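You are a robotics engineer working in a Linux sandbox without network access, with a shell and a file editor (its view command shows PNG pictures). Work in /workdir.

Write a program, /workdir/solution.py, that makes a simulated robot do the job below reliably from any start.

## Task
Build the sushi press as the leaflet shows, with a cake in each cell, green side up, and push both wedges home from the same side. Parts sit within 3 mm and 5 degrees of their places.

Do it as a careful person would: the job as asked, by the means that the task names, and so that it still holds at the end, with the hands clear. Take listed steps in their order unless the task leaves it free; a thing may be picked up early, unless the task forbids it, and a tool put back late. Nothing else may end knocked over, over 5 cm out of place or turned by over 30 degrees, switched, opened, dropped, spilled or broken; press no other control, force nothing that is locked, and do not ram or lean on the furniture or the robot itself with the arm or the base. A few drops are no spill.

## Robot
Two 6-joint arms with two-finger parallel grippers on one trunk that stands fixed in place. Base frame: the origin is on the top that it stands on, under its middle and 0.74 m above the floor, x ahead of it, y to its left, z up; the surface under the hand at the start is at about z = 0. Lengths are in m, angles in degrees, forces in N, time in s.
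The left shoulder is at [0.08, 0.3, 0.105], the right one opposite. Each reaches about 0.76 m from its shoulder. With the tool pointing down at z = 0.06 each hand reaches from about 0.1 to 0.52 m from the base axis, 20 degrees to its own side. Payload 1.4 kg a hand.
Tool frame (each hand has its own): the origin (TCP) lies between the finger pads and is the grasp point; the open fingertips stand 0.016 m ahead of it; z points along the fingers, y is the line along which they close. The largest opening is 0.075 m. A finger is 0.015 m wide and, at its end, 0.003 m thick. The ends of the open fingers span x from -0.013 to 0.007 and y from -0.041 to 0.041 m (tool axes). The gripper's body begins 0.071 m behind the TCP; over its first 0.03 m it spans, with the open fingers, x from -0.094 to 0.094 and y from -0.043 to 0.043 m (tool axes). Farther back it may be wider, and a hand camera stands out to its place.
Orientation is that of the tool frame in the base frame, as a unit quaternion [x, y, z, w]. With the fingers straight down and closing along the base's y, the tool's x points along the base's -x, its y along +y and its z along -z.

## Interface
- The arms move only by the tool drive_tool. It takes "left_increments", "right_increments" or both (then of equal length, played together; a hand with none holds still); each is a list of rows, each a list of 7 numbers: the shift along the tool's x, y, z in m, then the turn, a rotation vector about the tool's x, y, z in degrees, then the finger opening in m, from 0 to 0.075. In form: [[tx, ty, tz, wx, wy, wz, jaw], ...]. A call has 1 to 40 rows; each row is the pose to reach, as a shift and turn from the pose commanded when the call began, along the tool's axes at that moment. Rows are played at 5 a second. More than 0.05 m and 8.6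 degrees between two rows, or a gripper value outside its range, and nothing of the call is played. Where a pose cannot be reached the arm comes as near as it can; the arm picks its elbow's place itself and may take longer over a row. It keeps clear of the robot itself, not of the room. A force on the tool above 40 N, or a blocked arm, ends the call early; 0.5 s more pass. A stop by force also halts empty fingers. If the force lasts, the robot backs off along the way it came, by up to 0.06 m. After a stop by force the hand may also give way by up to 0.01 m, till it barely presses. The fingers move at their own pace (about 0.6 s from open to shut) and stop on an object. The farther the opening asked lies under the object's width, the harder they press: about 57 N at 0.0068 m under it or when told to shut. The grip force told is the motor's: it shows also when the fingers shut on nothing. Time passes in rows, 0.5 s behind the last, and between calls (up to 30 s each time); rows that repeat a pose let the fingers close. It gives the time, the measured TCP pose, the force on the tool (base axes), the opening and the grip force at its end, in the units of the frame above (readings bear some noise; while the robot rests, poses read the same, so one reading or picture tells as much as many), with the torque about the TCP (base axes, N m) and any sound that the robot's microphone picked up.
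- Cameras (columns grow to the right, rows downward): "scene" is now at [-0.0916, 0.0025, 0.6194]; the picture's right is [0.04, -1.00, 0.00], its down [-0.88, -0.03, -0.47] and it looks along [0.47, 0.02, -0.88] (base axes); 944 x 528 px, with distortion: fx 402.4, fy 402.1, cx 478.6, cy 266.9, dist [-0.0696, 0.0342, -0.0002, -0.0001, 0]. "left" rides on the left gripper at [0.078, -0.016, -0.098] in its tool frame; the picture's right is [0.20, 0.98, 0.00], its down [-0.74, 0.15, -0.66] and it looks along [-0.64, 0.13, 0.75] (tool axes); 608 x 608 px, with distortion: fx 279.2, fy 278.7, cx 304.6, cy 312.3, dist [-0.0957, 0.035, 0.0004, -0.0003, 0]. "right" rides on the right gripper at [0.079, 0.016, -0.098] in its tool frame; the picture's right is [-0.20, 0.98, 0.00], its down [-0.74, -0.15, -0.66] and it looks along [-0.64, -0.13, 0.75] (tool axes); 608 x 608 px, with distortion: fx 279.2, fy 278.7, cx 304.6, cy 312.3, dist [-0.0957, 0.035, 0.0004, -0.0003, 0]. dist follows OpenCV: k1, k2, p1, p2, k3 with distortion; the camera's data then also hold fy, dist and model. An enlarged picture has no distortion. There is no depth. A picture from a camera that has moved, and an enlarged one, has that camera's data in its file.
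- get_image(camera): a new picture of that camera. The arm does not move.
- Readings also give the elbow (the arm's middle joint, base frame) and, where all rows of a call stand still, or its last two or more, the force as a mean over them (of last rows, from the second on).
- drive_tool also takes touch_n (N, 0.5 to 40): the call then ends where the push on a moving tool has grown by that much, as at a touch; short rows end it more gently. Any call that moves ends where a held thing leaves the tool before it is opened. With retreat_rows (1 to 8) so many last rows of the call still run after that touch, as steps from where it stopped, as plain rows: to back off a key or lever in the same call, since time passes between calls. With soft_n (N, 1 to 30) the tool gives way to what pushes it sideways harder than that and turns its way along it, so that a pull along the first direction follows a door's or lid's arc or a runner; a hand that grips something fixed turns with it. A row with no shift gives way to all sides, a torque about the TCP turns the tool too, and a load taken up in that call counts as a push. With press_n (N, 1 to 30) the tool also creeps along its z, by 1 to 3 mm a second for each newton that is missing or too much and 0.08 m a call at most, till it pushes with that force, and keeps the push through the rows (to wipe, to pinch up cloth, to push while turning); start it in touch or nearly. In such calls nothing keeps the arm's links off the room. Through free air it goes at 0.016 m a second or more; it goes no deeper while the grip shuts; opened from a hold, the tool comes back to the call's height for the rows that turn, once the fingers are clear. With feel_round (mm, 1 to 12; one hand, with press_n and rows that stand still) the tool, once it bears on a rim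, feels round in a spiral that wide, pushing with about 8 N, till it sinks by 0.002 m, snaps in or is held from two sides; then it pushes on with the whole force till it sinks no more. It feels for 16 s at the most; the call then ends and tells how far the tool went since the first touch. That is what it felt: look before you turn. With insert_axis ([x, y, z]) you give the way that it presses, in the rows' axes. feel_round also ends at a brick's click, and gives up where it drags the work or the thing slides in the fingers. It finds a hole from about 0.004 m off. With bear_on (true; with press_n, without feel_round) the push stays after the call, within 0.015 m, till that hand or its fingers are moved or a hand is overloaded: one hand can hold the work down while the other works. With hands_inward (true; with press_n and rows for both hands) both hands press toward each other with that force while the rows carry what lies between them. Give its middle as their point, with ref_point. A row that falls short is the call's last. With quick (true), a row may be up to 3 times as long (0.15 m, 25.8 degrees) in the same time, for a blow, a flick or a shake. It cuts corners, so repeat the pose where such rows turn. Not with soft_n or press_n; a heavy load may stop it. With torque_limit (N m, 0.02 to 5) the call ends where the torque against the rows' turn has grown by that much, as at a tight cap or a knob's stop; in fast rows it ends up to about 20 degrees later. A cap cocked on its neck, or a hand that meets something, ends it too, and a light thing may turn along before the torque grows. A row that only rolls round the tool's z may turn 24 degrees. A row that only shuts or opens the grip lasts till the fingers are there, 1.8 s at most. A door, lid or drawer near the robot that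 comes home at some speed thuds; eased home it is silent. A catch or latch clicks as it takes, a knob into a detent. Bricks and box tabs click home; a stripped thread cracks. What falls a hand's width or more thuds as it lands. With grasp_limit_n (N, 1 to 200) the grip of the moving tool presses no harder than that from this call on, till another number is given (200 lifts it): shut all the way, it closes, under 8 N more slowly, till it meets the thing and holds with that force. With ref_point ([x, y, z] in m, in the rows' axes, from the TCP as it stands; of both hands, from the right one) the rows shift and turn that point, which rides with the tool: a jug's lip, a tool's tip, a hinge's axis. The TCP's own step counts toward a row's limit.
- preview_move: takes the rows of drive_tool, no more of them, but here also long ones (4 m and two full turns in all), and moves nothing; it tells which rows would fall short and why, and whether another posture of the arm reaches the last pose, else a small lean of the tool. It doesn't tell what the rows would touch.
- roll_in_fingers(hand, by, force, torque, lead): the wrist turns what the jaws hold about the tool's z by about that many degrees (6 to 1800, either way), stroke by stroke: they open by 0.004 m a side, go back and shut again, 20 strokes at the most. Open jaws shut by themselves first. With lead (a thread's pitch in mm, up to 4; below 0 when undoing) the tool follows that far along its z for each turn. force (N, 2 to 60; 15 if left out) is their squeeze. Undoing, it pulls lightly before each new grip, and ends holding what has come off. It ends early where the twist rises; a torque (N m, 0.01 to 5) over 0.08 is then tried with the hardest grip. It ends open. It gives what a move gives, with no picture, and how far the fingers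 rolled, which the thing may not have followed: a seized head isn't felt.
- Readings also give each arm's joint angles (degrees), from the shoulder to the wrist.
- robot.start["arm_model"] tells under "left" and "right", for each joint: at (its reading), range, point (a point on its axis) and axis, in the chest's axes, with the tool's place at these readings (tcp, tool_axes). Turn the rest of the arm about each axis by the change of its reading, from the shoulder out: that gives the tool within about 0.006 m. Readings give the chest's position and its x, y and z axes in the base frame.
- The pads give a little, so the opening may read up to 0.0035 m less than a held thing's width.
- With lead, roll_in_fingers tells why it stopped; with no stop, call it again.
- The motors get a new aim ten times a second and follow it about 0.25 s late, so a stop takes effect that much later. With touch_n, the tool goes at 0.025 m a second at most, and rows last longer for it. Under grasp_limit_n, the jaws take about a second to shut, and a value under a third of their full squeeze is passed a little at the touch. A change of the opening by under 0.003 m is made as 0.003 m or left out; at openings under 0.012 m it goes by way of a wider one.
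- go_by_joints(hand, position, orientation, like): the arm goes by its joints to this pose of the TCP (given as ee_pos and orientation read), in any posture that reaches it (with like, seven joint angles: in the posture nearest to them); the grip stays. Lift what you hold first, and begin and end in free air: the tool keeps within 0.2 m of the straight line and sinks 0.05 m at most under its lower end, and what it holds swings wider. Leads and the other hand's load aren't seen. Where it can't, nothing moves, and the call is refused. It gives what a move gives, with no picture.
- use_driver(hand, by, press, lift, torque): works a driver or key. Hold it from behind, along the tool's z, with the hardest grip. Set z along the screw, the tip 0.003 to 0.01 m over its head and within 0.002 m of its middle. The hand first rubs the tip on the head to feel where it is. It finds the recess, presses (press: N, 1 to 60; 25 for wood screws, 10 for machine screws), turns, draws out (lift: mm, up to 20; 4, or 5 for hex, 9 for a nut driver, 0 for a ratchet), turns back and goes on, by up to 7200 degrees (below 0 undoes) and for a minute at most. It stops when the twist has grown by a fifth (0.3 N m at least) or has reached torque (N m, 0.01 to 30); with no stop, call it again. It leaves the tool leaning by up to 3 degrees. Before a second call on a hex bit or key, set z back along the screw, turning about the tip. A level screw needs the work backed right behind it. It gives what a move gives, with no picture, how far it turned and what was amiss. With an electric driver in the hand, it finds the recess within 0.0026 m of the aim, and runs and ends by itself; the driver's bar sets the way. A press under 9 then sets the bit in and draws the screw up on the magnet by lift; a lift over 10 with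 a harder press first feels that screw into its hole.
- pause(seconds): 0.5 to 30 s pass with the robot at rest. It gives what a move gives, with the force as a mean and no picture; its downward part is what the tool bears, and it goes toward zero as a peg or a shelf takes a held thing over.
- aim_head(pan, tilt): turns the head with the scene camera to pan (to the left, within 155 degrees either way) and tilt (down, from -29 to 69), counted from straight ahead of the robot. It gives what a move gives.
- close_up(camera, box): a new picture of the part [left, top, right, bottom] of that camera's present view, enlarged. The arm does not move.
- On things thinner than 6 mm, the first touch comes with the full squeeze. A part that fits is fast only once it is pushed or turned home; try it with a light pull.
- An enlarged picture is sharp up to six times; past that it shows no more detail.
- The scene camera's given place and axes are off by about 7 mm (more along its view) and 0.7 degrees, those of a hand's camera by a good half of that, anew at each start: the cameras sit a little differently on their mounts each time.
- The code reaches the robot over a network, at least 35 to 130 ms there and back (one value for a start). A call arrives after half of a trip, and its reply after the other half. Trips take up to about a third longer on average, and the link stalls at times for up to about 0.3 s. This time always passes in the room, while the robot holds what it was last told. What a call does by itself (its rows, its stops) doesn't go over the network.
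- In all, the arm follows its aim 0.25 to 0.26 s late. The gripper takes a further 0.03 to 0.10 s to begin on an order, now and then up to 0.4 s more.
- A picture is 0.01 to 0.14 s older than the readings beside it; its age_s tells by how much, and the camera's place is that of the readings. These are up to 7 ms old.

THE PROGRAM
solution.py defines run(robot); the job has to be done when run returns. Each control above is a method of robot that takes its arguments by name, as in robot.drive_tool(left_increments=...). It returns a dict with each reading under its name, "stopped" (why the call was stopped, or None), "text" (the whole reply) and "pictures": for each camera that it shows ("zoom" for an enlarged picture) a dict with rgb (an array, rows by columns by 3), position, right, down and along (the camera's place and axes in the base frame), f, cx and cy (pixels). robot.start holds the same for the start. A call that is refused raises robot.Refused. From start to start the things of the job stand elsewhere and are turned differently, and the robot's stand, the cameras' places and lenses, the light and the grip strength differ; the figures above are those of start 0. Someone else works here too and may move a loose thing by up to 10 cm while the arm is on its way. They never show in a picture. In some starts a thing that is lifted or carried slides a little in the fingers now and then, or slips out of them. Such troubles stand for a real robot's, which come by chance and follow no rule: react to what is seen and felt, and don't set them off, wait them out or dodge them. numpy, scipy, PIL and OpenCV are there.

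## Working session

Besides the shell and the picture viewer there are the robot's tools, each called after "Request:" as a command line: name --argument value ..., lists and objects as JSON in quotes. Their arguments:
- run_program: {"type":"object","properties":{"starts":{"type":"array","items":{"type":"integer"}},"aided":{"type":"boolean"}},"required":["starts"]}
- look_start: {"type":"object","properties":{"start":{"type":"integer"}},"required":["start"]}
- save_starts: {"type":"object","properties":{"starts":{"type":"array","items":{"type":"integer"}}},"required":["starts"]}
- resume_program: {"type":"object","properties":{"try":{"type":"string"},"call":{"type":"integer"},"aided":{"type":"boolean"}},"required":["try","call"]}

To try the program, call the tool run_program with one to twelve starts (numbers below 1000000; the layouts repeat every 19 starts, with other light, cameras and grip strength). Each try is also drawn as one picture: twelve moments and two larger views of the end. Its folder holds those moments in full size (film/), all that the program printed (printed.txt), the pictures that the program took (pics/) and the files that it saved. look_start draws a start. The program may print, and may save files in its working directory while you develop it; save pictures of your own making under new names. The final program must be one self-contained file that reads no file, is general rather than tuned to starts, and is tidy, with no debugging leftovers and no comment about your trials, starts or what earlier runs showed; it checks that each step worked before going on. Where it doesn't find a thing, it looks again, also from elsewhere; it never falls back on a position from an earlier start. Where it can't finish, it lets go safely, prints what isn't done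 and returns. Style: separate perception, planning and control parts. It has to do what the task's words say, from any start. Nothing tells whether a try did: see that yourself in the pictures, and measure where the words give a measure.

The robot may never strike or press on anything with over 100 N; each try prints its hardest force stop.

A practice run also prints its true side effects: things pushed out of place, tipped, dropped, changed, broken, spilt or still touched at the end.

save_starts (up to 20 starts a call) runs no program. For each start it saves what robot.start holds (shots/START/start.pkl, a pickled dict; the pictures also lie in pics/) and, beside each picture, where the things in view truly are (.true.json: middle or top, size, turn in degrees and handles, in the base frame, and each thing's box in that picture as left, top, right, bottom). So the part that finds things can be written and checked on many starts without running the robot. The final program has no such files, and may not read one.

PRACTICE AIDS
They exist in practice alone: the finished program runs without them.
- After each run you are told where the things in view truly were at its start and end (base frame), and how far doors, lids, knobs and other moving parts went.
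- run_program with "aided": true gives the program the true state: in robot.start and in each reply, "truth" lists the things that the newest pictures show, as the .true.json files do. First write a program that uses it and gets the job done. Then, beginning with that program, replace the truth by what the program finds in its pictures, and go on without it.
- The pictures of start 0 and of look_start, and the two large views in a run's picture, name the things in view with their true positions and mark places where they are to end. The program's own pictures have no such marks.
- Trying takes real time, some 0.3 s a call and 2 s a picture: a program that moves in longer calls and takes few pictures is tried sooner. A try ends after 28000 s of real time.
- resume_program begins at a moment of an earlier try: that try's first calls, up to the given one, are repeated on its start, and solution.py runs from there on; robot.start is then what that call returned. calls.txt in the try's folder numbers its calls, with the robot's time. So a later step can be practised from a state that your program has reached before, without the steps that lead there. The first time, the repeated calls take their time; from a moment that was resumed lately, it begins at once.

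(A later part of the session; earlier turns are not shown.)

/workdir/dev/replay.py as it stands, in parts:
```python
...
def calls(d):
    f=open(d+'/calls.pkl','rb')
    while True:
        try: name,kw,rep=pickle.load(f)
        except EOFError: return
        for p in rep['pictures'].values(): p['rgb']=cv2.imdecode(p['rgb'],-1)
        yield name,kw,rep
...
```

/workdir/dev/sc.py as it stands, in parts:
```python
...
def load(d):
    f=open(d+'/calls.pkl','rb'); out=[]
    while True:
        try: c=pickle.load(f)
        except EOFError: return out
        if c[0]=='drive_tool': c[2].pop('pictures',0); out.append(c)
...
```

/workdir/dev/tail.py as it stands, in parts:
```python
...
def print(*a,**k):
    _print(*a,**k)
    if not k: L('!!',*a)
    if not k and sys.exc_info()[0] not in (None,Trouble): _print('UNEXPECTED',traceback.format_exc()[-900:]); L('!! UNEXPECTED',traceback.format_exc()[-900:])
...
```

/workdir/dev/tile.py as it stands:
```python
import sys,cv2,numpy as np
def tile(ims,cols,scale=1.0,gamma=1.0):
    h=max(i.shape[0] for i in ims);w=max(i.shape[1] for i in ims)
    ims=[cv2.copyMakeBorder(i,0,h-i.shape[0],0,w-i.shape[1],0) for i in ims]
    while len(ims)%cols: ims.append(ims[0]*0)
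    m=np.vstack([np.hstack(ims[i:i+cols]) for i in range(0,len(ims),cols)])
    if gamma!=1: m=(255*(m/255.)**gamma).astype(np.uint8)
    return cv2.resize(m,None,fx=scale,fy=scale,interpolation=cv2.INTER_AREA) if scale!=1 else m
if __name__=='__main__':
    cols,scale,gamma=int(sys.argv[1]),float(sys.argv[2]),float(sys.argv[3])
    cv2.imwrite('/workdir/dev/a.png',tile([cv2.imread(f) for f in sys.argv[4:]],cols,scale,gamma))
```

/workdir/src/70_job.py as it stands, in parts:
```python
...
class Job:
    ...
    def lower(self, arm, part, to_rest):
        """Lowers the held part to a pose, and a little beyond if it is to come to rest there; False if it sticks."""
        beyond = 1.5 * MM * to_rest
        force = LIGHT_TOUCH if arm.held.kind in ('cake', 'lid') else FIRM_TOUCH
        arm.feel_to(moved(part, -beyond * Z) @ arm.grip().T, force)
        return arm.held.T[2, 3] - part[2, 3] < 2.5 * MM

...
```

```bash
cd /workdir; cat src/60_arms.py src/24_shapes.py
```

```text
# ======================================================================================
# Control: the arms
# ======================================================================================
ROW_SHIFT, ROW_TURN, LEG_ROWS = 40 * MM, 8 * DEG, 18
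LIGHT_TOUCH, FIRM_TOUCH, SURE_TOUCH = 5.0, 8.0, 12.0
SQUEEZE, GENTLE_SQUEEZE = 40.0, 15.0
# The squeezes that are tried on a cake, each with the share of its width under which the grip counts as firm.
SOFT_GRIPS = [(1.0, 0.9)] + [(1.5, 0.9)] * 4 + [(2.0, 0.9)] * 4 + [(2.0, 0.94)] * 4


class Rig:
    """The robot and its latest readings."""

    def __init__(self, robot):
        self.robot, self.readings = robot, dict(robot.start)

    def call(self, control, **arguments):
        try:
            reply = getattr(self.robot, control)(**arguments)
        except self.robot.Refused as refusal:
            raise Trouble(f'{control} was refused: {refusal}') from None
        self.readings.update(reply)
        return reply


def least_width(kind, width):
    """The least opening that the fingers read while they hold a part that wide."""
    return width - (13 * MM if kind == 'cake' else max(3.5 * MM, 0.12 * width))


def legs(side, path):
    """Cuts a path of joint angles at its corners into legs of tool poses, each of which sets off and ends gently."""
    qs = [path[0]]
    for a, b in zip(path, path[1:]):
        count = math.ceil(travel(a, b) / (10 * MM) - 1e-6)
        qs += [a + (b - a) * (i + 1) / count for i in range(count)]
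    poses, steps = [tool_pose(side, q) for q in qs], np.diff(qs, axis=0)
    rows = np.cumsum([0] + [max(*np.divide(distance(A, B), (ROW_SHIFT, ROW_TURN)), np.abs(step).max() / ROW_TURN)
                            for A, B, step in zip(poses, poses[1:], steps)])
    corners = [i + 1 for i, (u, v) in enumerate(zip(steps, steps[1:])) if unit(u) @ unit(v) < math.cos(25 * DEG)]
    ends = rows[[0] + corners + [-1]]
    for begin, end in zip(ends, ends[1:]):
        cuts = np.linspace(begin, end, math.ceil((end - begin) / LEG_ROWS) + 1)
        for first, last in zip(cuts, cuts[1:]):
            shares = np.linspace(0, 1, math.ceil(1.5 * (last - first)) + 3)[1:]
            stations = first + (last - first) * shares ** 2 * (3 - 2 * shares)
            joints = [np.interp(stations, rows, joint) for joint in np.transpose(qs)]
            yield [tool_pose(side, q) for q in np.transpose(joints)]


class Arm:
    """One arm: where it reads that it is, where it truly is, what it holds, and its moves."""

    def __init__(self, rig, side):
        self.rig, self.side, self.jaw = rig, side, WIDEST
        self.calibration = Calibration(side, inverse(self._told_tool()) @ told_pose(rig.robot.start['pictures'][side]))
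        self.camera, self.calibrated = Node(np.eye(4)), False
        self.held, self.held_width, self.held_at = None, 0.0, None
        self.update(self._told_tool())
        self.command, self.free_moves = self.reading, 0

    def _told_tool(self):
        position, quaternion = (self.rig.readings[f'{self.side}_{name}'] for name in ('ee_pos', 'orientation'))
        return pose(position, Rotation.from_quat(quaternion).as_matrix())

    def update(self, reading):
        self.reading, self.q = reading, joint_angles(self.side, reading)
        self.camera.T = self.calibration.tool(self.q) @ self.calibration.mount()

    def tool(self):
        return self.camera.T @ inverse(self.calibration.mount())

    def width(self):
        return self.rig.readings[f'{self.side}_gripper_width']

    def grip(self):
        return Grip(self.held.kind, inverse(self.held.T) @ self.tool(), self.held_width)

    def nodes(self):
        return arm_nodes(self.calibration, self.q, self.width())

    def mover(self, space):
        load = self.held and (inverse(self.tool()) @ self.held.T, PART_CLOUDS[self.held.kind])
        return Mover(self.calibration, space, max(self.jaw, self.width()), load)

    def drive(self, poses, **options):
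        """Plays tool poses as the arm would read them; gives the reason if it was stopped.

        Rows count from the pose last commanded, which is never told: the readings scatter round it, so it is averaged.
        """
        twists = [to_twist(inverse(self.command) @ T) for T in poses]
        rows = [[*map(float, v[:3]), *map(float, v[3:] / DEG), float(self.jaw)] for v in twists]
        stopped = self.rig.call('drive_tool', **{f'{self.side}_increments': rows}, **options)['stopped']
        self.update(self._told_tool())
        missed = distance(poses[-1], self.reading)[0]
        if stopped or missed > 6 * MM:
            self.command, self.free_moves = self.reading, 0
        elif np.abs(twists).max() > 1e-4:
            self.free_moves += 1
            trust = max(0.45 if missed > 1.8 * MM else 0.12, 1 / (self.free_moves + 1))
            self.command = blend(poses[-1], self.reading, trust)
        if stopped and self.held and 'left the tool' in stopped:
            return self.drive([self.command]) or stopped
        if self.has_lost_hold():
            raise Trouble(f'the {self.held.kind} has slipped from the fingers')
        return stopped

    def follow(self, path):
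        for leg in legs(self.side, path):
            stopped = self.drive(leg)
            if stopped:
                raise Trouble(f'the {self.side} arm was stopped: {stopped}')

    def slide(self, T, **options):
        """Moves the tool straight to a true pose; gives the reason if it was stopped."""
        q = self.calibration.joints(T)
        if joint_margin(q) < -1.5 * DEG:
            raise Trouble(f'a pose is beyond the reach of the {self.side} arm')
        goal = tool_pose(self.side, q)
        length, angle = distance(self.command, goal)
        poses = line(self.command, goal, max(8 * MM, length / 38), max(3 * DEG, angle / 38))
        return self.drive(poses + [goal], **options)

    def feel_to(self, T, force):
        """Slides toward a pose till it is there or something is in the way; gives the distance left.

        The joints' friction can feel like a touch, so after each stop it goes on more firmly.
        """
        left = distance(self.tool(), T)[0]
        for _ in range(8):
            stopped, before = self.slide(T, touch_n=force), left
            left = distance(self.tool(), T)[0]
            if not stopped or left < 1 * MM or (before - left < 1 * MM and force >= SURE_TOUCH):
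                break
            force = min(1.6 * force, 1.4 * SURE_TOUCH)
        return left

    def set_jaw(self, jaw, **options):
        self.jaw = jaw
        for _ in range(5):
            before = self.width()
            self.drive([self.command], **options)
            if abs(self.width() - jaw) < 1 * MM or abs(self.width() - before) < 0.4 * MM:
                break

    def shut_softly(self, width):
        """Grips a cake. The least squeeze, which leaves no dent, varies; a feeble grip is let go and taken anew."""
        opening = self.jaw
        for attempt, (squeeze, share) in enumerate(SOFT_GRIPS, 1):
            self.set_jaw(0.0, grasp_limit_n=squeeze)
            if self.width() < share * width:
                return
            self.set_jaw(opening - attempt % 3 * MM)

    def take_hold(self, body, grip):
        """Notes that a body sits in the fingers. Their pads have centred it and turned it square to them."""
        pads, planned = inverse(body.T) @ self.tool() @ PAD, grip.square @ PAD
        closing = planned[:3, 1]
        squared = frame(pads[:3, 3] + closing * (closing @ (planned - pads)[:3, 3]),
                        pads[:3, 2] - closing * (closing @ pads[:3, 2]), closing)
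        body.T = self.tool() @ PAD @ inverse(squared)
        body.ride_on(self.camera)
        self.held, self.held_width, self.held_at = body, grip.width, body.local

    def has_lost_hold(self):
        return self.held is not None and self.width() < least_width(self.held.kind, self.held_width)

    def part_with(self):
        """Notes that the held body no longer rides in the fingers; gives it."""
        body, self.held = self.held, None
        body.ride_on(None)
        body.shape, body.grain = SHAPES[body.kind], None
        return body


# ======================================================================================
# Perception: the shapes of the parts (mm; x along, y across, z up from the middle of the underside)
# ======================================================================================
SLAB_TOP, FLOOR_TOP, POST_X, POST_HALF, MORTISE, POST_SHOULDER = 22, 28, 122, (10, 8), (106.4, 123.3), 134.6
GROOVE_Y, END_WALL_X, DIVIDER_X, CELL_PITCH = 33, 86, 28, 56


def base_solids():
    (wide, deep), (low, high), root, neck = POST_HALF, MORTISE, SLAB_TOP - 0.6, FLOOR_TOP - 2
    solids = [block(both(120), both(40), (0, 2.7), ORANGE), block(both(139.6), both(57.6), (2.7, root), ORANGE),
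              loft([(both(103.5), both(half), z) for half, z in ((27.2, root), (27.2, neck), (26.6, FLOOR_TOP))], PALE)]
    for s in (-1, 1):
        x, levels = s * POST_X, ((0, root), (0, neck), (0.8, FLOOR_TOP))
        solids += [loft([(both(103.5), (s * (38.7 + chamfer), s * 52), z) for chamfer, z in levels], ORANGE),
                   loft([((s * (103.7 + chamfer), s * 110), both(52), z) for chamfer, z in levels], ORANGE),
                   block(both(wide, x), both(deep), (root, low), PALE),
                   block((x - wide, x - 4.7), both(deep), (low, high), PALE),
                   block((x + 4.7, x + wide), both(deep), (low, high), PALE),
                   loft([(both(wide, x), both(deep), high), (both(wide, x), both(deep), POST_SHOULDER),
                         (both(7.7, x), both(5.4), 140.4)], PALE)]
    return solids


def wall_solids(length, thickness, height, notches, upward):
    """A wall with notches (place, width) that have chamfered mouths, in its upper or its lower edge."""
    def level(h):
        return h if upward else height - h
    root, end, ys = height - 19.4, length / 2, both(thickness / 2)
    solids = [block(both(end), ys, (level(0), level(root)), PALE)]
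    xs = [-end] + [x for place, width in notches for x in both(width / 2, place)] + [end]
    for a, b in zip(xs[::2], xs[1::2]):
        outline = [(a, root), (b, root), (a, height - 3), (b, height - 3),
                   (a + 1.5 * (a > -end), height), (b - 1.5 * (b < end), height)]
        solids.append(prism([(x, level(h)) for x, h in outline], ys, PALE))
    return solids


def lid_solids():
    layers = ((22.9, 25.7, 0), (24.4, 27.2, 3), (24.4, 27.2, 16))
    feet = [loft([(both(wide, x), both(deep), z) for wide, deep, z in layers], PALE)
            for x in (-CELL_PITCH, 0, CELL_PITCH)]
    return feet + [block(both(81), both(14.8), (16, 26), PALE), block(both(60), both(7.9), (26, 38), PALE)]


def bar_solids():
    solids = [block(both(POST_X - 11), both(15), (0, 14), ORANGE)]
    for s in (-1, 1):
        solids.append(block((s * (POST_X + 11), s * 141), both(15), (0, 14), ORANGE))
        solids += [block(both(11, s * POST_X), (t * 9, t * 15), (0, 14), ORANGE) for t in (-1, 1)]
    return solids


def wedge_solids():
    sections = ((-8.4, 4, 13.6), (26, 4, 10.1), (30, 2.6, 8.3))
    return [block(both(6.9), (-30, -8.4), (0, 19.9), DARK),
            Solid([(s * half, y, z) for y, half, top in sections for s in (-1, 1) for z in (0, top)], DARK)]


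def cake_solids():
    angles = (np.arange(12) + 0.5) * math.pi / 6
    stalks = [prism(zip(8.72 * k + 4.3 * np.cos(angles), 25.55 + 4.25 * np.sin(angles)), both(24.3), GREEN)
              for k in range(-2, 3)]
    return [block(both(22.3), both(24.6), (0, 23), RICE)] + stalks


def leaning_panel(span, half_width, proud):
    """A stretch of the leaflet, measured up its slope. Its printed frame shows like the rim of a raised panel."""
    return prism([(0.5 * s + depth, 0.866 * s) for s in span for depth in (-proud, 2)], both(half_width))


CROSS_NOTCHES = [(-GROOVE_Y, 11.2), (GROOVE_Y, 11.2)]
LONG_NOTCHES = [(-END_WALL_X, 11.2), (-DIVIDER_X, 7.2), (DIVIDER_X, 7.2), (END_WALL_X, 11.2)]
BOARD_TOP = 8
SHAPES = {'base': Shape(base_solids(), 2.5 * MM),
          'long wall': Shape(wall_solids(206, 10, 44, LONG_NOTCHES, True), 2 * MM),
          'end wall': Shape(wall_solids(100, 10, 38, CROSS_NOTCHES, False), 2 * MM),
          'divider': Shape(wall_solids(100, 6, 38, CROSS_NOTCHES, False), 2 * MM),
          'cake': Shape(cake_solids(), 2 * MM, crispness=0.8),
          'lid': Shape(lid_solids(), 2 * MM),
          'bar': Shape(bar_solids(), 2 * MM),
          'wedge': Shape(wedge_solids(), 1 * MM),
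          'mould board': Shape([block(both(130), both(130), (0, BOARD_TOP), BOARD)], 5 * MM),
          'cake board': Shape([block(both(130), both(150), (0, BOARD_TOP), BOARD)], 5 * MM),
          'leaflet': Shape([leaning_panel((0, 305), 210, 0), leaning_panel((13, 272), 199, 1)], 6 * MM)}
RACKS = Shape([block(both(21, 58), both(3, y + s * (6.5 if abs(y) < 60 else 8.5)), (0, 16))
               for y in (-90, -30, 30, 90) for s in (-1, 1)]
              + [block(both(3, x + s * 8.5), both(21), (0, 16)) for x in (-100, -42) for s in (-1, 1)])
LEAFLET_STAND = Shape([prism([(-4, 0), (148, 268), (200, 268), (200, 0)], both(216))])

# The ways in which each kind of part can lie, the usual one first, with the quarter turns that it takes to right it.
UPRIGHT, ON_FACE, ON_END, OVERTURNED = np.eye(4), turn(X, 90 * DEG), turn(Y, 90 * DEG), turn(X, math.pi)
WALL_RESTS = [(UPRIGHT, 0), (ON_FACE, 2), (OVERTURNED, 2)]
RESTS = {'long wall': WALL_RESTS, 'end wall': WALL_RESTS + [(ON_END, 1)], 'divider': WALL_RESTS,
         'cake': [(UPRIGHT, 0), (ON_FACE, 1), (ON_END, 1), (OVERTURNED, 2)],
         'lid': WALL_RESTS + [(turn(X, 131 * DEG), 3)],
         'bar': [(UPRIGHT, 0), (ON_FACE, 2)],
         'wedge': [(UPRIGHT, 0), (ON_END, 2), (inverse(ON_END), 2), (turn(Y, math.pi), 2), (ON_FACE, 1)]}
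COUNTS = {'base': 1, 'mould board': 1, 'cake board': 1, 'long wall': 2, 'lid': 1, 'bar': 1, 'cake': 3,
          'end wall': 2, 'divider': 2, 'wedge': 2}


@functools.cache
def squashed_cake(axis, share):
    """A cake that the fingers have squeezed to that share of its width along one axis."""
    cake, scale = SHAPES['cake'], np.where(np.arange(3) == axis, share, 1.0)
    solids = [Solid((cake.centre + (solid.corners - cake.centre) * scale) / MM, solid.material)
              for solid in cake.solids]
    return Shape(solids, 2 * MM, cake.crispness)


def lying(kind, rest, spot=(0, 0, 0), yaw=0.0):
    """The pose of a thing that lies that way with its middle over the spot."""
    shape = SHAPES[kind]
    middle = apply(rest, shape.centre)
    return pose(spot) @ turn(Z, yaw) @ shift(-middle[0], -middle[1], -apply(rest, shape.corners)[:, 2].min()) @ rest
```

```bash
cd /workdir; awk '{n=substr($3,2)+0} n>=530 && n<=568' runs/060_start101/dev.txt | cut -c1-200; sed -n 530,568p runs/060_start101/calls.txt | cut -c1-220; python dev/tile.py 3 0.8 1 runs/060_start101/ov/543_012_loose.jpg runs/060_start101/ov/561_018_loose.jpg runs/060_start101/ov/579_024_loose.jpg
```

```text
 596  960 #532       drive right 4 [-13.3   0.7  12.1] {'touch_n': 5.0} F [ 0.  -0.5  2.3] w 25.8   
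 596  962 #532     feel_to left 3.0 [-0.8  0.7  2.8] 0.6 deg
 603  965 #534 PICK right cake right w45 tilt 45 cam-high jaw 63 g3.6 c0.0 drop None at [121.1 -92.7  47.7] 
 616  991 #543     loose cake True 0.16/97 moved [ 0.7 -0.1 -0.6  0.2 -0.1  0.2] cam [ 0.5  0.1 -0.2 -0.4 -0.2  0.1] err [-1.1 -2.2 -0.5] yaw -60/121 tilt 90/90
 617  994 #545       drive right 7 [-30.3  -2.4  31.9] {'touch_n': 5.0} F [-1.2  0.2  1.1] w 62.7   SHORT
 617  995 #545     feel_to left 38.0 [ 1.  0. 38.] 0.1 deg
 618  995 #546       drive right 7 [-29.4  -2.6  29.9] {'touch_n': 5.0} F [-0.7 -0.5  0.8] w 62.7   SHORT
 618  996 #546     feel_to left 42.0 [ 1.  0. 42.] 0.1 deg
 618  997 #547 !! The right cake: the fingers met something on their way to the cake.
 631 1014 #556     check False 0.68/6485 [0. 0. 0. 0. 0. 0.]
 632 1014 #556   survey: missing {} cam [-1.2 -1.4 -4.8  0.3  0.  -0.1]
 632 1014 #556       base        q0.65 [375.2 -40.2  70.2] tilt 0 err [ 0.2 -0.2  0.2] yaw -90/-90 tilt 0/0
 632 1014 #556       mould board q0.76 [383.8 276.3   4. ] tilt 0 
 632 1014 #556       cake board  q0.61 [ 374.9 -337.7    4. ] tilt 0 
 632 1014 #556       leaflet     q0.00 [616.5 -39.  133.7] tilt 0 
 632 1014 #556       bar         q0.74 [ 373.1 -445.8   14.9] tilt 0 err [ 0.1 -0.8 -0.1] yaw -1/-1 tilt 0/0
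 632 1014 #556       cake        q0.72 [375.2 -40.2  42.8] tilt 0 err [ 1.2  0.8 -0.2] yaw 90/90 tilt 0/0
 632 1014 #556       long wall   q0.71 [408.2 -40.3  44. ] tilt 0 err [-0.8 -1.3 -0. ] yaw 90/-90 tilt 0/0
 632 1014 #556       long wall   q0.70 [342.2 -40.1  44. ] tilt 0 err [-0.8 -1.1 -0. ] yaw -90/90 tilt 0/0
 632 1014 #556       lid         q0.65 [ 354.  -299.5   26.7] tilt 0 err [ 1.  -1.5 -0.3] yaw 89/-91 tilt 0/0
 632 1014 #556       cake        q0.65 [375.4  15.8  42.8] tilt 0 err [-0.6 -1.2 -0.2] yaw -90/-92 tilt 0/0
 632 1014 #556       cake        q0.61 [124.9 -91.2  24.5] tilt 90 err [-1.1 -2.2 -0.5] yaw -60/121 tilt 90/90
 632 1014 #556       end wall    q0.85 [375.5  45.8  47. ] tilt 0 err [-0.5 -0.2 -0. ] yaw -0/180 tilt 0/0
 632 1014 #556       end wall    q0.83 [ 374.9 -126.2   47. ] tilt 0 err [-1.1 -1.2  0. ] yaw -0/180 tilt 0/0
 632 1014 #556       divider     q0.69 [375.3 -12.2  47. ] tilt 0 err [-0.7 -1.2 -0. ] yaw -0/0 tilt 0/0
 632 1014 #556       divider     q0.68 [375.1 -68.2  47. ] tilt 0 err [-0.9 -1.2  0. ] yaw -0/0 tilt 0/0
 632 1014 #556       wedge       q0.69 [ 466.1 -123.4    9.9] tilt 2 err [ 0.1 -0.4 -0.1] yaw -178/-177 tilt 2/0
 632 1014 #556       wedge       q0.68 [ 264.  -134.3   10. ] tilt 1 err [-1.  -0.3 -0. ] yaw 46/46 tilt 1/0
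 637 1014 #556 PICK right cake right w45 tilt 30 cam-high jaw 71 g1.9 c0.3 drop None at [113.7 -97.7  29.8] 
 648 1040 #561     loose cake True 0.61/105 moved [-0.   0.1 -0.2 -0.   0.4 -0.3] cam [ 1.   0.3  0.8 -0.3 -0.  -0. ] err [-0.8 -2.2 -0.3] yaw -60/121 tilt 90/90
 649 1042 #563       drive right 8 [-0.5 -3.4 51.1] {'touch_n': 5.0} F [ 0.8 -0.2 -0.1] w 70.8   SHORT
 649 1044 #563     feel_to left 30.7 [-12.8  -7.7  26.8] 0.2 deg
 649 1044 #564       drive right 6 [-0.7 -2.5 35. ] {'touch_n': 5.0} F [0.4 0.1 0.2] w 70.8   SHORT
 649 1044 #564     feel_to left 34.7 [-14.6  -8.8  30.3] 0.2 deg
 650 1046 #565 !! The right cake: the fingers met something on their way to the cake.
530 958.7 s drive_tool
531 960.2 s drive_tool
532 961.7 s drive_tool
533 962.7 s drive_tool
534 964.9 s drive_tool
535 971.6 s drive_tool
536 972.7 s drive_tool
537 974.4 s drive_tool
538 979.1 s drive_tool
539 983.9 s drive_tool
540 985.1 s drive_tool
541 989.1 s drive_tool
542 991.4 s drive_tool
543 991.5 s close_up
544 993.8 s drive_tool
545 994.8 s drive_tool
546 995.6 s drive_tool
547 996.6 s drive_tool
548 998.8 s drive_tool
549 1002.4 s drive_tool
550 1008.4 s drive_tool
551 1014.5 s drive_tool
552 1014.5 s close_up
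553 1014.8 s close_up
554 1015.0 s close_up
555 1015.2 s close_up
556 1015.5 s close_up
557 1023.6 s drive_tool
558 1031.1 s drive_tool
559 1037.5 s drive_tool
560 1040.2 s drive_tool
561 1040.3 s close_up
562 1041.9 s drive_tool
563 1043.5 s drive_tool
564 1044.2 s drive_tool
565 1045.6 s drive_tool
566 1047.7 s drive_tool
567 1049.3 s drive_tool
568 1054.3 s drive_tool
```

View /workdir/dev/a.png

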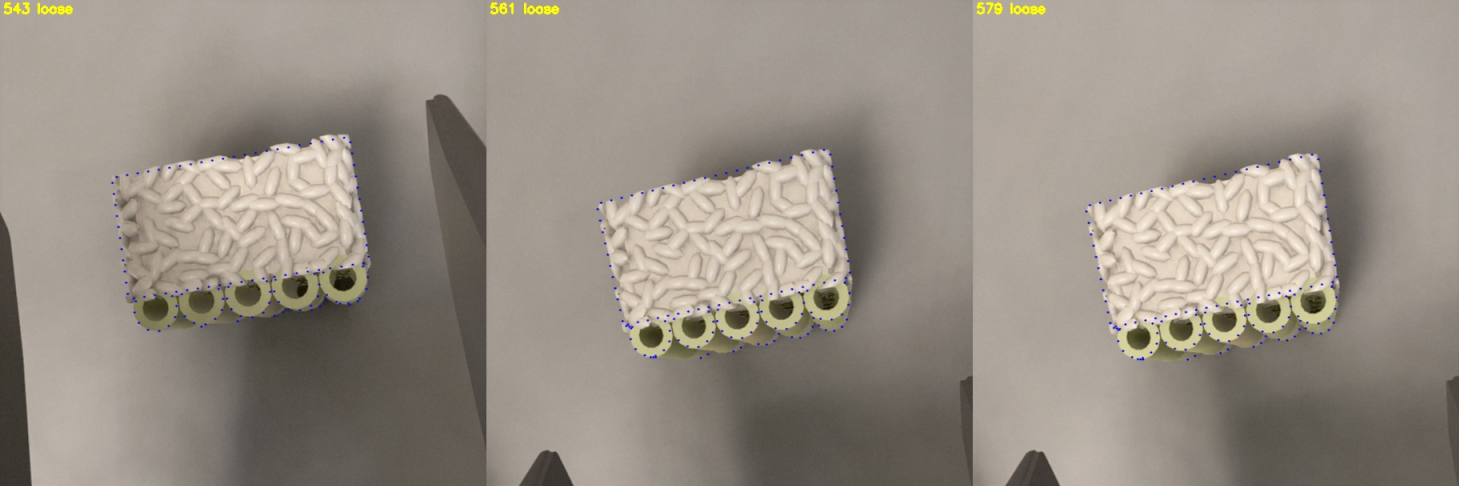

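```bash
cd /workdir; cat src/22_robot_shapes.py; cat > /tmp/t.py <<'E'
import pickle
c=pickle.load(open('runs/060_start101/calls.pkl','rb'))
print(type(c),len(c))
x=c[0]; print(type(x), x if not isinstance(x,(list,tuple,dict)) else [type(i) for i in x])
n=0
for x in c:
    t=str(x)
    if 'short' in t.lower():
        r=[i for i in x if isinstance(i,dict) and 'text' in i] if not isinstance(x,dict) else [x]
        for i in r:
            print([l for l in i['text'].split('\n') if 'short' in l.lower() or 'ee_pos' in l or 'joint' in l][:6]); n+=1
    if n>5: break
E
python /tmp/t.py | cut -c1-700; grep -n "SHORT" dev/tail.py; grep -c SHORT runs/05[0-9]*/dev.txt | grep -v ":0"
```

```text
# ======================================================================================
# Perception: the robot's own shape (mm, in the frames of its links)
# ======================================================================================
def skin(solids, spacing):
    """Points over the surface of solids."""
    points = []
    for solid in solids:
        for a, b, c in solid.facets:
            n = math.ceil(max(np.linalg.norm(e) for e in (b - a, c - b, a - c)) / spacing * 1.5)
            i, j = np.triu_indices(n + 1)
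            points.append(a + np.outer(i / n, b - a) + np.outer((j - i) / n, c - a))
    points = np.vstack(points)
    first = np.unique(np.round(points / spacing), axis=0, return_index=True)[1]
    return np.vstack([points[first]] + [solid.corners for solid in solids])


def finger_solids(sign):
    """A finger whose pad lies in the plane y = 0."""
    layers = [((-4, 7), 3, 16), ((-18, 7), 7, 0), ((-39, 7), 14, -20), ((-60, 7), 21, -35),
              ((-97, 7), 28, -49), ((-97, 7), 28, -70)]
    layers = [(xs, (0, sign * thickness), z) for xs, thickness, z in layers]
    return [loft(layers[:3]), loft(layers[2:4]), loft(layers[3:])]


def round_rod(radius, centre, zs):
    return Solid([(centre[0] + radius * math.cos(a), centre[1] + radius * math.sin(a), z)
                  for a in (np.arange(8) + 0.5) * math.pi / 4 for z in zs])


FINGERS = {sign: Shape(finger_solids(sign)) for sign in (1, -1)}
PALM = Shape([block((-97, 7), both(46), (-87, -62)), block((-100, -70), both(16), (-110, -87)),
              round_rod(31, (-44, 0), (-190, -87)), block((-15, 85), both(20), (-130, -113))])
CAMERA_BODY = Shape([block(both(22), both(22), (-28, -1))])
LINKS = {0: Shape([round_rod(42, (0, 0), (-105, -45)), block((-35, 55), both(42), (-45, 35))]),
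         1: Shape([block(both(33), both(36), (30, 70)), block(both(27), both(28), (70, 190)),
                   block(both(36), both(42), (190, 302))]),
         2: Shape([block((-40, 75), both(48), (-40, 95)), block((70, 285), both(38), (25, 95))]),
         3: Shape([block((-35, 110), both(36), (-35, 100))])}
ROBOT_STAND = Shape([round_rod(56, (0, 0), (0, 60)), loft([(both(35), both(35), 60), ((-140, 10), both(60), 700)])]
                    + [block((22, 98), both(102, y), (0, 7)) for y in (300, -300)])
<class 'tuple'> 3
<class 'str'> start
31:                if rep['stopped'] or snd or 'touch_n' in kw or 'short' in rep.get('text',''): L('      drive',side,len(kw[side+'_increments']),np.array(kw[side+'_increments'][-1][:3])/MM,{k:v for k,v in kw.items() if 'incr' not in k},'F',np.array(rep[side+'_contact_force']),'w %.1f'%(rep[side+'_gripper_width']/MM),(rep['stopped'] or '')[:70],snd or '','SHORT' if 'short' in rep.get('text','') else '')
runs/051_start41/dev.txt:13
runs/055_start55/dev.txt:2
runs/055_start57/dev.txt:6
```

```bash
cd /workdir; cat src/50_space.py; sed -n 1,139p src/40_kinematics.py
```

```text
# ======================================================================================
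# Planning: clearance and paths
# ======================================================================================
SIGHT = 30 * MM
CARRY_HEIGHT = 60 * MM
VIEWPOINT_DRAWS = np.random.default_rng(2)


class Cloud:
    """Points that ride on a moving frame, the room that they need, and a ball round them."""

    def __init__(self, points, room=0.0):
        self.points, self.room = np.asarray(points, np.float32), room
        self.centre = (self.points.min(0) + self.points.max(0)) / 2
        self.radius = float(np.linalg.norm(self.points - self.centre, axis=1).max())


FINGER_CLOUDS = {sign: [Cloud(skin(shape.solids[:1], 4 * MM)), Cloud(skin(shape.solids[1:], 8 * MM), 1.5 * MM)]
                 for sign, shape in FINGERS.items()}
PALM_CLOUD, CAMERA_CLOUD = Cloud(skin(PALM.solids, 12 * MM), 3 * MM), Cloud(skin(CAMERA_BODY.solids, 8 * MM), 4 * MM)
LINK_CLOUDS = {k: Cloud(skin(shape.solids, 25 * MM), 6 * MM) for k, shape in LINKS.items() if k >= 2}


class Space:
    """Obstacles as convex solids. Gaps are measured to their faces' planes, so they err on the safe side."""

    def __init__(self, nodes):
        most = max(node.shape.planes.shape[1] for node in nodes)
        stack = []
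        for node in nodes:
            planes = node.shape.planes @ inverse(node.T)
            stack.append(np.concatenate([planes] + [planes[:, :1]] * (most - planes.shape[1]), 1))
        self.planes = np.concatenate(stack).transpose(1, 0, 2).astype(np.float32)

    def gap(self, clouds):
        """The least gap to clouds given as (pose, cloud), up to SIGHT."""
        centres = np.array([T[:3, :3] @ cloud.centre + T[:3, 3] for T, cloud in clouds], np.float32)
        rough = (self.planes[..., :3] @ centres.T + self.planes[..., 3:]).max(0)
        least = SIGHT
        for (T, cloud), gaps in zip(clouds, rough.T):
            near = np.nonzero(gaps < cloud.radius + cloud.room + least)[0]
            if len(near):
                planes = self.planes[:, near] @ T.astype(np.float32)
                least = min(least,
                            float((planes[..., :3] @ cloud.points.T + planes[..., 3:]).max(0).min()) - cloud.room)
        return least


def hand_frames(T, jaw, mount):
    """Poses of the two fingers, the palm and the camera."""
    return T @ shift(y=jaw / 2), T @ shift(y=-jaw / 2), T, T @ mount


def hand_nodes(T, jaw, mount):
    return [Node(*pair) for pair in zip(hand_frames(T, jaw, mount), (FINGERS[1], FINGERS[-1], PALM, CAMERA_BODY))]


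def hand_clouds(T, jaw, mount):
    plus, minus, palm, camera = hand_frames(T, jaw, mount)
    return ([(plus, c) for c in FINGER_CLOUDS[1]] + [(minus, c) for c in FINGER_CLOUDS[-1]]
            + [(palm, PALM_CLOUD), (camera, CAMERA_CLOUD)])


def lowest(clouds):
    return min(float((cloud.points @ T[2, :3]).min() + T[2, 3]) for T, cloud in clouds)


# The robot keeps the fingers this much further from the arm's own foot than the rest of the hand.
FINGER_MARGIN = 7.5 * MM
OWN_LINKS = {k: Space([Node(np.eye(4), LINKS[k])]) for k in (0, 1)}
OWN_LINKS[2] = Space([Node(np.eye(4), Shape([block((-40, 190), both(45), (0, 95))]))])


class Mover:
    """One arm, with its jaws at some opening and perhaps a load, among obstacles."""

    def __init__(self, calibration, space, jaw, load=None):
        self.calibration, self.space, self.jaw, self.load = calibration, space, jaw, load
        self.mount = calibration.mount()

    def clouds(self, T):
        carried = [(T @ self.load[0], self.load[1])] if self.load else []
        return hand_clouds(T, self.jaw, self.mount) + carried

    def measure(self, q, sag=0.0):
        """The least gap to the obstacles, with the load lower by `sag`; that to the arm itself; the least height."""
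        links = self.calibration.links(q)
        clouds = self.clouds(links[-1])
        sagged = [(moved(clouds[-1][0], -sag * Z), self.load[1])] if self.load and sag else []
        gap = self.space.gap(clouds + sagged + [(links[k], cloud) for k, cloud in LINK_CLOUDS.items()])
        own = OWN_LINKS[0].gap([(inverse(links[0]) @ T, cloud) for T, cloud in clouds[:4]]) - FINGER_MARGIN
        for k, space in OWN_LINKS.items():
            back = inverse(links[k])
            own = min(own, space.gap([(back @ T, cloud) for T, cloud in clouds]))
        return gap, own, lowest(clouds)

    def gap(self, q, spare=0.5 * DEG):
        """The least gap in a posture. That to the arm itself counts less, as the robot keeps its own margin there."""
        if joint_margin(q) < spare:
            return -1.0
        gap, own, _ = self.measure(q)
        return min(gap, own / 3 + 1 * MM)

    def is_free(self, q, margin):
        """Whether a posture is fit for travel: well above the table, with room all round and more under a load."""
        if joint_margin(q) < 1.5 * DEG:
            return False
        gap, own, height = self.measure(q, 1.8 * margin)
        return gap >= margin and own >= min(margin, 9 * MM) and height >= CARRY_HEIGHT

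    def straight(self, A, B, step=8 * MM):
        """Joint angles along the tool's straight way; None where they would have to leap."""
        qs = self.calibration.rough_joints(np.array([A] + line(A, B, step, 3 * DEG)))
        return qs if np.abs(np.diff(qs, axis=0)).max() < 15 * DEG else None

    def way_out(self, q, margin):
        """A short straight way from a tight spot into free air, as joint angles; None if there is none."""
        if self.is_free(q, margin):
            return [q]
        T = self.calibration.links(q)[-1]
        home = unit((ARM_FOOT[self.calibration.side] - T[:3, 3]) * (1, 1, 0))
        spare = min(joint_margin(q) - 1 * DEG, 0.5 * DEG)
        tight = min(self.gap(q, spare) - 0.7 * MM, 4 * MM)
        options = [(up + 0.8 * abs(back) + 0.9 * abs(front) + 0.0012 * lean, up, back, front, lean)
                   for up in (0, 0.015, 0.03, 0.05, 0.075, 0.1) for back in (0, 0.03, 0.07, 0.12, -0.04)
                   for front in (0, 0.04, 0.09, -0.05) for lean in (0, 12, 25)]
        for _, up, back, front, lean in sorted(options)[1:]:
            end = pose(T[:3, 3] + up * Z + back * home - front * X,
                       rotation(np.cross(Z, home) * lean * DEG) @ T[:3, :3])
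            if self.is_free(self.calibration.rough_joints(end), margin):
                qs = self.straight(T, end)
                if qs is not None and all(self.gap(step, spare) >= tight for step in qs[1:]):
                    return [q] + list(qs[1:])
        return None

    def sweeps_free(self, a, b, margin):
        count = math.ceil(travel(a, b) / (1.6 * margin))
        order = sorted(range(1, count), key=lambda i: -(i & -i))
        return all(self.is_free(a + (b - a) * i / count, margin) for i in order)

    def connect(self, a, b, margin, tries=400):
        """A path between two free postures: straight in the joints, else by two random trees; shortened."""
        if self.sweeps_free(a, b, margin):
            return [a, b]
        rng = np.random.default_rng(1)
        trees = [[(a, None)], [(b, None)]]
        for attempt in range(tries):
            grown, other = trees[attempt % 2], trees[1 - attempt % 2]
            width = min(1.0, 0.3 + attempt / 60) * np.array([25, 30, 30, 35, 30, 40]) * DEG
            goal = a + (b - a) * rng.random() + rng.normal(size=6) * width - np.array([0, 12, 0, 10, 0, 0]) * DEG
            goal = np.clip(goal, JOINT_LOW + 3 * DEG, JOINT_HIGH - 3 * DEG)
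            near = min(grown, key=lambda node: travel(node[0], goal))
            goal = near[0] + (goal - near[0]) * min(1.0, 0.25 / travel(near[0], goal))
            if not (self.is_free(goal, margin) and self.sweeps_free(near[0], goal, margin)):
                continue
            grown.append((goal, near))
            for mate in sorted(other, key=lambda node: travel(node[0], goal))[:2]:
                if self.sweeps_free(goal, mate[0], margin):
                    path = branch(grown[-1])[::-1] + branch(mate)
                    return self.shorten(path if attempt % 2 == 0 else path[::-1], margin, rng)
        return None

    def shorten(self, path, margin, rng):
        for _ in range(25):
            i, j = sorted(rng.choice(len(path) - 1, 2, replace=False))
            a, b = (path[k] + (path[k + 1] - path[k]) * rng.random() for k in (i, j))
            if self.sweeps_free(a, b, margin):
                path = path[:i + 1] + [a, b] + path[j + 1:]
        return path

    def path(self, a, b, margins):
        """Joint angles from one posture to another, out of and into tight spots; None if no way is found."""
        for margin in margins:
            leave, enter = self.way_out(a, margin), self.way_out(b, margin)
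            middle = leave and enter and self.connect(leave[-1], enter[-1], margin)
            if middle:
                return leave[:-1] + middle + enter[-2::-1]
        return None

    def viewpoints(self, target, reaches, hiders, count):
        """Free postures in which the hand's camera sees a point, above the fingers in its picture."""
        angles = VIEWPOINT_DRAWS.uniform((-180, 125, -180), (180, 178, 180), (3000, 3))
        cameras = np.tile(np.eye(4), (len(angles), 1, 1))
        cameras[:, :3, :3] = Rotation.from_euler('ZYZ', angles, degrees=True).as_matrix()
        cameras[:, :3, 3] = target - cameras[:, :3, 2] * VIEWPOINT_DRAWS.uniform(*reaches, (len(angles), 1))
        qs = self.calibration.rough_joints(cameras @ turn(X, -20 * DEG) @ inverse(self.mount))
        fit = joint_margin(qs) > 6 * DEG
        good = (q for q, T in zip(qs[fit], cameras[fit])
                if in_sight(T[:3, 3], target[None], hiders, 0.0)[0] and self.is_free(q, 26 * MM))
        return list(itertools.islice(good, count))


def travel(a, b):
    """About how far the hand's farthest point goes between two postures."""
    return float(np.linalg.norm((b - a) * (0.5, 0.45, 0.4, 0.27, 0.2, 0.16))) + 1e-9


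def branch(node):
    return [node[0]] + (branch(node[1]) if node[1] else [])


# ======================================================================================
# Planning: arm kinematics
# ======================================================================================
SIDES = ('left', 'right')
OTHER_SIDE = {'left': 'right', 'right': 'left'}
ARM_FOOT = {'left': np.array([0.06, 0.3, 0.105]), 'right': np.array([0.06, -0.3, 0.105])}
SHOULDER, UPPER_ARM, FOREARM, WRIST = 0.02, 0.264, (0.245, 0.06), 0.074
TOOL_IN_WRIST = pose((0.1663, 0, -0.044), np.array([[0, 0, 1.0], [0, 1, 0], [-1, 0, 0]]))
JOINT_AXES = (Z, Y, Y, Y, Z, X)
JOINT_OFFSETS = np.array([[0, 0, 0], [SHOULDER, 0, 0], [0, 0, UPPER_ARM], [FOREARM[0], 0, FOREARM[1]],
                          [WRIST, 0, 0], [0, 0, 0]])
JOINT_LOW = np.array([-146, -88, -70, -88, -88, -118]) * DEG
JOINT_HIGH = np.array([146, 118, 85, 88, 88, 118]) * DEG


def link_poses(side, q):
    """Poses of the six links and, last, of the tool."""
    T, poses = pose(ARM_FOOT[side]), []
    for offset, axis, angle in zip(JOINT_OFFSETS, JOINT_AXES, q):
        T = T @ pose(offset, rotation(axis * angle))
        poses.append(T)
    return poses + [T @ TOOL_IN_WRIST]


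def tool_pose(side, q):
    return link_poses(side, q)[-1]


def joint_angles(side, T):
    """The elbow-up joint angles of tool poses, whatever their limits; NaN where a pose is too far."""
    W = T @ inverse(TOOL_IN_WRIST)
    px, py, pz = np.moveaxis(W[..., :3, 3] - ARM_FOOT[side], -1, 0)
    yaw = np.arctan2(py, px)
    c, s = np.cos(yaw)[..., None], np.sin(yaw)[..., None]
    ahead, aside = c * W[..., 0, :3] + s * W[..., 1, :3], c * W[..., 1, :3] - s * W[..., 0, :3]
    swing = np.arcsin(np.clip(aside[..., 0], -1, 1))
    pitch = np.arctan2(-W[..., 2, 0], ahead[..., 0])
    roll = np.arctan2(-aside[..., 2], aside[..., 1])
    r = np.hypot(px, py) - SHOULDER - WRIST * np.cos(pitch)
    h = pz + WRIST * np.sin(pitch)
    fore, reach = math.hypot(*FOREARM), np.hypot(r, h)
    cosine = (UPPER_ARM ** 2 + reach ** 2 - fore ** 2) / (2 * UPPER_ARM * np.maximum(reach, 1e-6))
    lean = np.arctan2(r, h) - np.arccos(np.where(np.abs(cosine) < 1, cosine, np.nan))
    dip = np.arctan2(UPPER_ARM * np.cos(lean) - h, r - UPPER_ARM * np.sin(lean)) + math.atan2(FOREARM[1], FOREARM[0])
    return np.stack([yaw, lean, dip - lean, pitch - dip, swing, roll], -1)


def joint_margin(q):
    return np.nan_to_num(np.minimum(q - JOINT_LOW, JOINT_HIGH - q).min(-1), nan=-1.0)


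class Calibration:
    """Where an arm truly is for given joint readings, learnt from what its camera sees (a Kalman filter).

    The state holds the joints' zero errors, the foot's pose error, the camera's mounting error and the joints' sag.
    """
    DEVIATIONS = np.r_[[1.6 * DEG] * 6, [7 * MM] * 3, [0.8 * DEG] * 3, [3 * MM] * 3, [0.35 * DEG] * 3, [0.12 * DEG] * 3]
    MASSES = ((1, (0, 0, 0.13), 1.0), (2, (0.125, 0, 0.05), 0.9),
              (3, (0.06, 0, 0.02), 0.75), (5, (0.09, 0, -0.015), 0.75))
    MOUNT = slice(12, 18)

    def __init__(self, side, mount):
        self.side, self.told_mount = side, mount
        self.state, self.covariance = np.zeros(21), np.zeros((21, 21))
        self.rest, self.rest_at = np.zeros(6), np.zeros(6)
        self.doubt(1.0)

    def doubt(self, share):
        """Adds that share of the first uncertainty."""
        self.covariance = self.covariance + np.diag((share * self.DEVIATIONS) ** 2)

    def _foot(self, state):
        return pose(ARM_FOOT[self.side]) @ from_twist(state[6:12]) @ pose(-ARM_FOOT[self.side])

    def _loads(self, q):
        links = link_poses(self.side, q)
        outward = links[0][:3, 0]
        return np.array([sum(9.81 * mass * (apply(links[k], centre) - links[j][:3, 3]) @ outward
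                             for k, centre, mass in self.MASSES if k >= j) for j in (1, 2, 3)]) - (5, 5, 0)

    def _model(self, q, state, loads):
        return self._foot(state) @ tool_pose(self.side, q + state[:6] + np.r_[0, state[18:] * loads, 0, 0])

    def mount(self):
        return self.told_mount @ from_twist(self.state[self.MOUNT])

    def tool(self, q):
        """The true tool pose. What the model left unexplained at the last picture counts near that posture."""
        near = math.exp(-(np.linalg.norm(q - self.rest_at) / (25 * DEG)) ** 2)
        return self._model(q, self.state, self._loads(q)) @ from_twist(near * self.rest)

    def links(self, q):
        foot = self._foot(self.state)
        return [foot @ T for T in link_poses(self.side, q + self.state[:6])]

    def rough_joints(self, T):
        return joint_angles(self.side, inverse(self._foot(self.state)) @ T) - self.state[:6]

    def joints(self, T):
        q = goal = self.rough_joints(T)
        for _ in range(2):
            if np.isfinite(q).all():
                q = q + np.nan_to_num(goal - self.rough_joints(self.tool(q)))
        return q

    def _camera(self, q):
        """The camera's pose by the model, its derivative by the state, and its covariance."""
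        loads = self._loads(q)

        def at(state):
            return self._model(q, state, loads) @ self.told_mount @ from_twist(state[self.MOUNT])
        C = at(self.state)
        H = np.column_stack([to_twist(inverse(C) @ at(self.state + 1e-5 * e)) / 1e-5 for e in np.eye(21)])
        return C, H, H @ self.covariance @ H.T + spread(0.8, 0.2)

    def expected_camera(self, q):
        C, _, S = self._camera(q)
        return C, S

    def learn(self, q, camera, covariance):
        """Takes in the camera's pose and covariance as fitted with the expected camera for a prior."""
        C, H, S = self._camera(q)
        gain = self.covariance @ H.T @ np.linalg.inv(S)
        self.state = self.state + gain @ to_twist(inverse(C) @ camera)
        self.covariance = self.covariance - gain @ (S - covariance) @ gain.T
        self.doubt(0.02)
        self.pin(q, camera)

    def pin(self, q, camera):
        self.rest_at = q
        self.rest = to_twist(inverse(self._model(q, self.state, self._loads(q))) @ camera @ inverse(self.mount()))

    def learn_mount(self, mount, covariance):
        H = np.eye(21)[self.MOUNT]
        gain = self.covariance @ H.T @ np.linalg.inv(H @ self.covariance @ H.T + covariance)
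        self.state = self.state + gain @ to_twist(inverse(self.mount()) @ mount)
        self.covariance = self.covariance - gain @ H @ self.covariance
```

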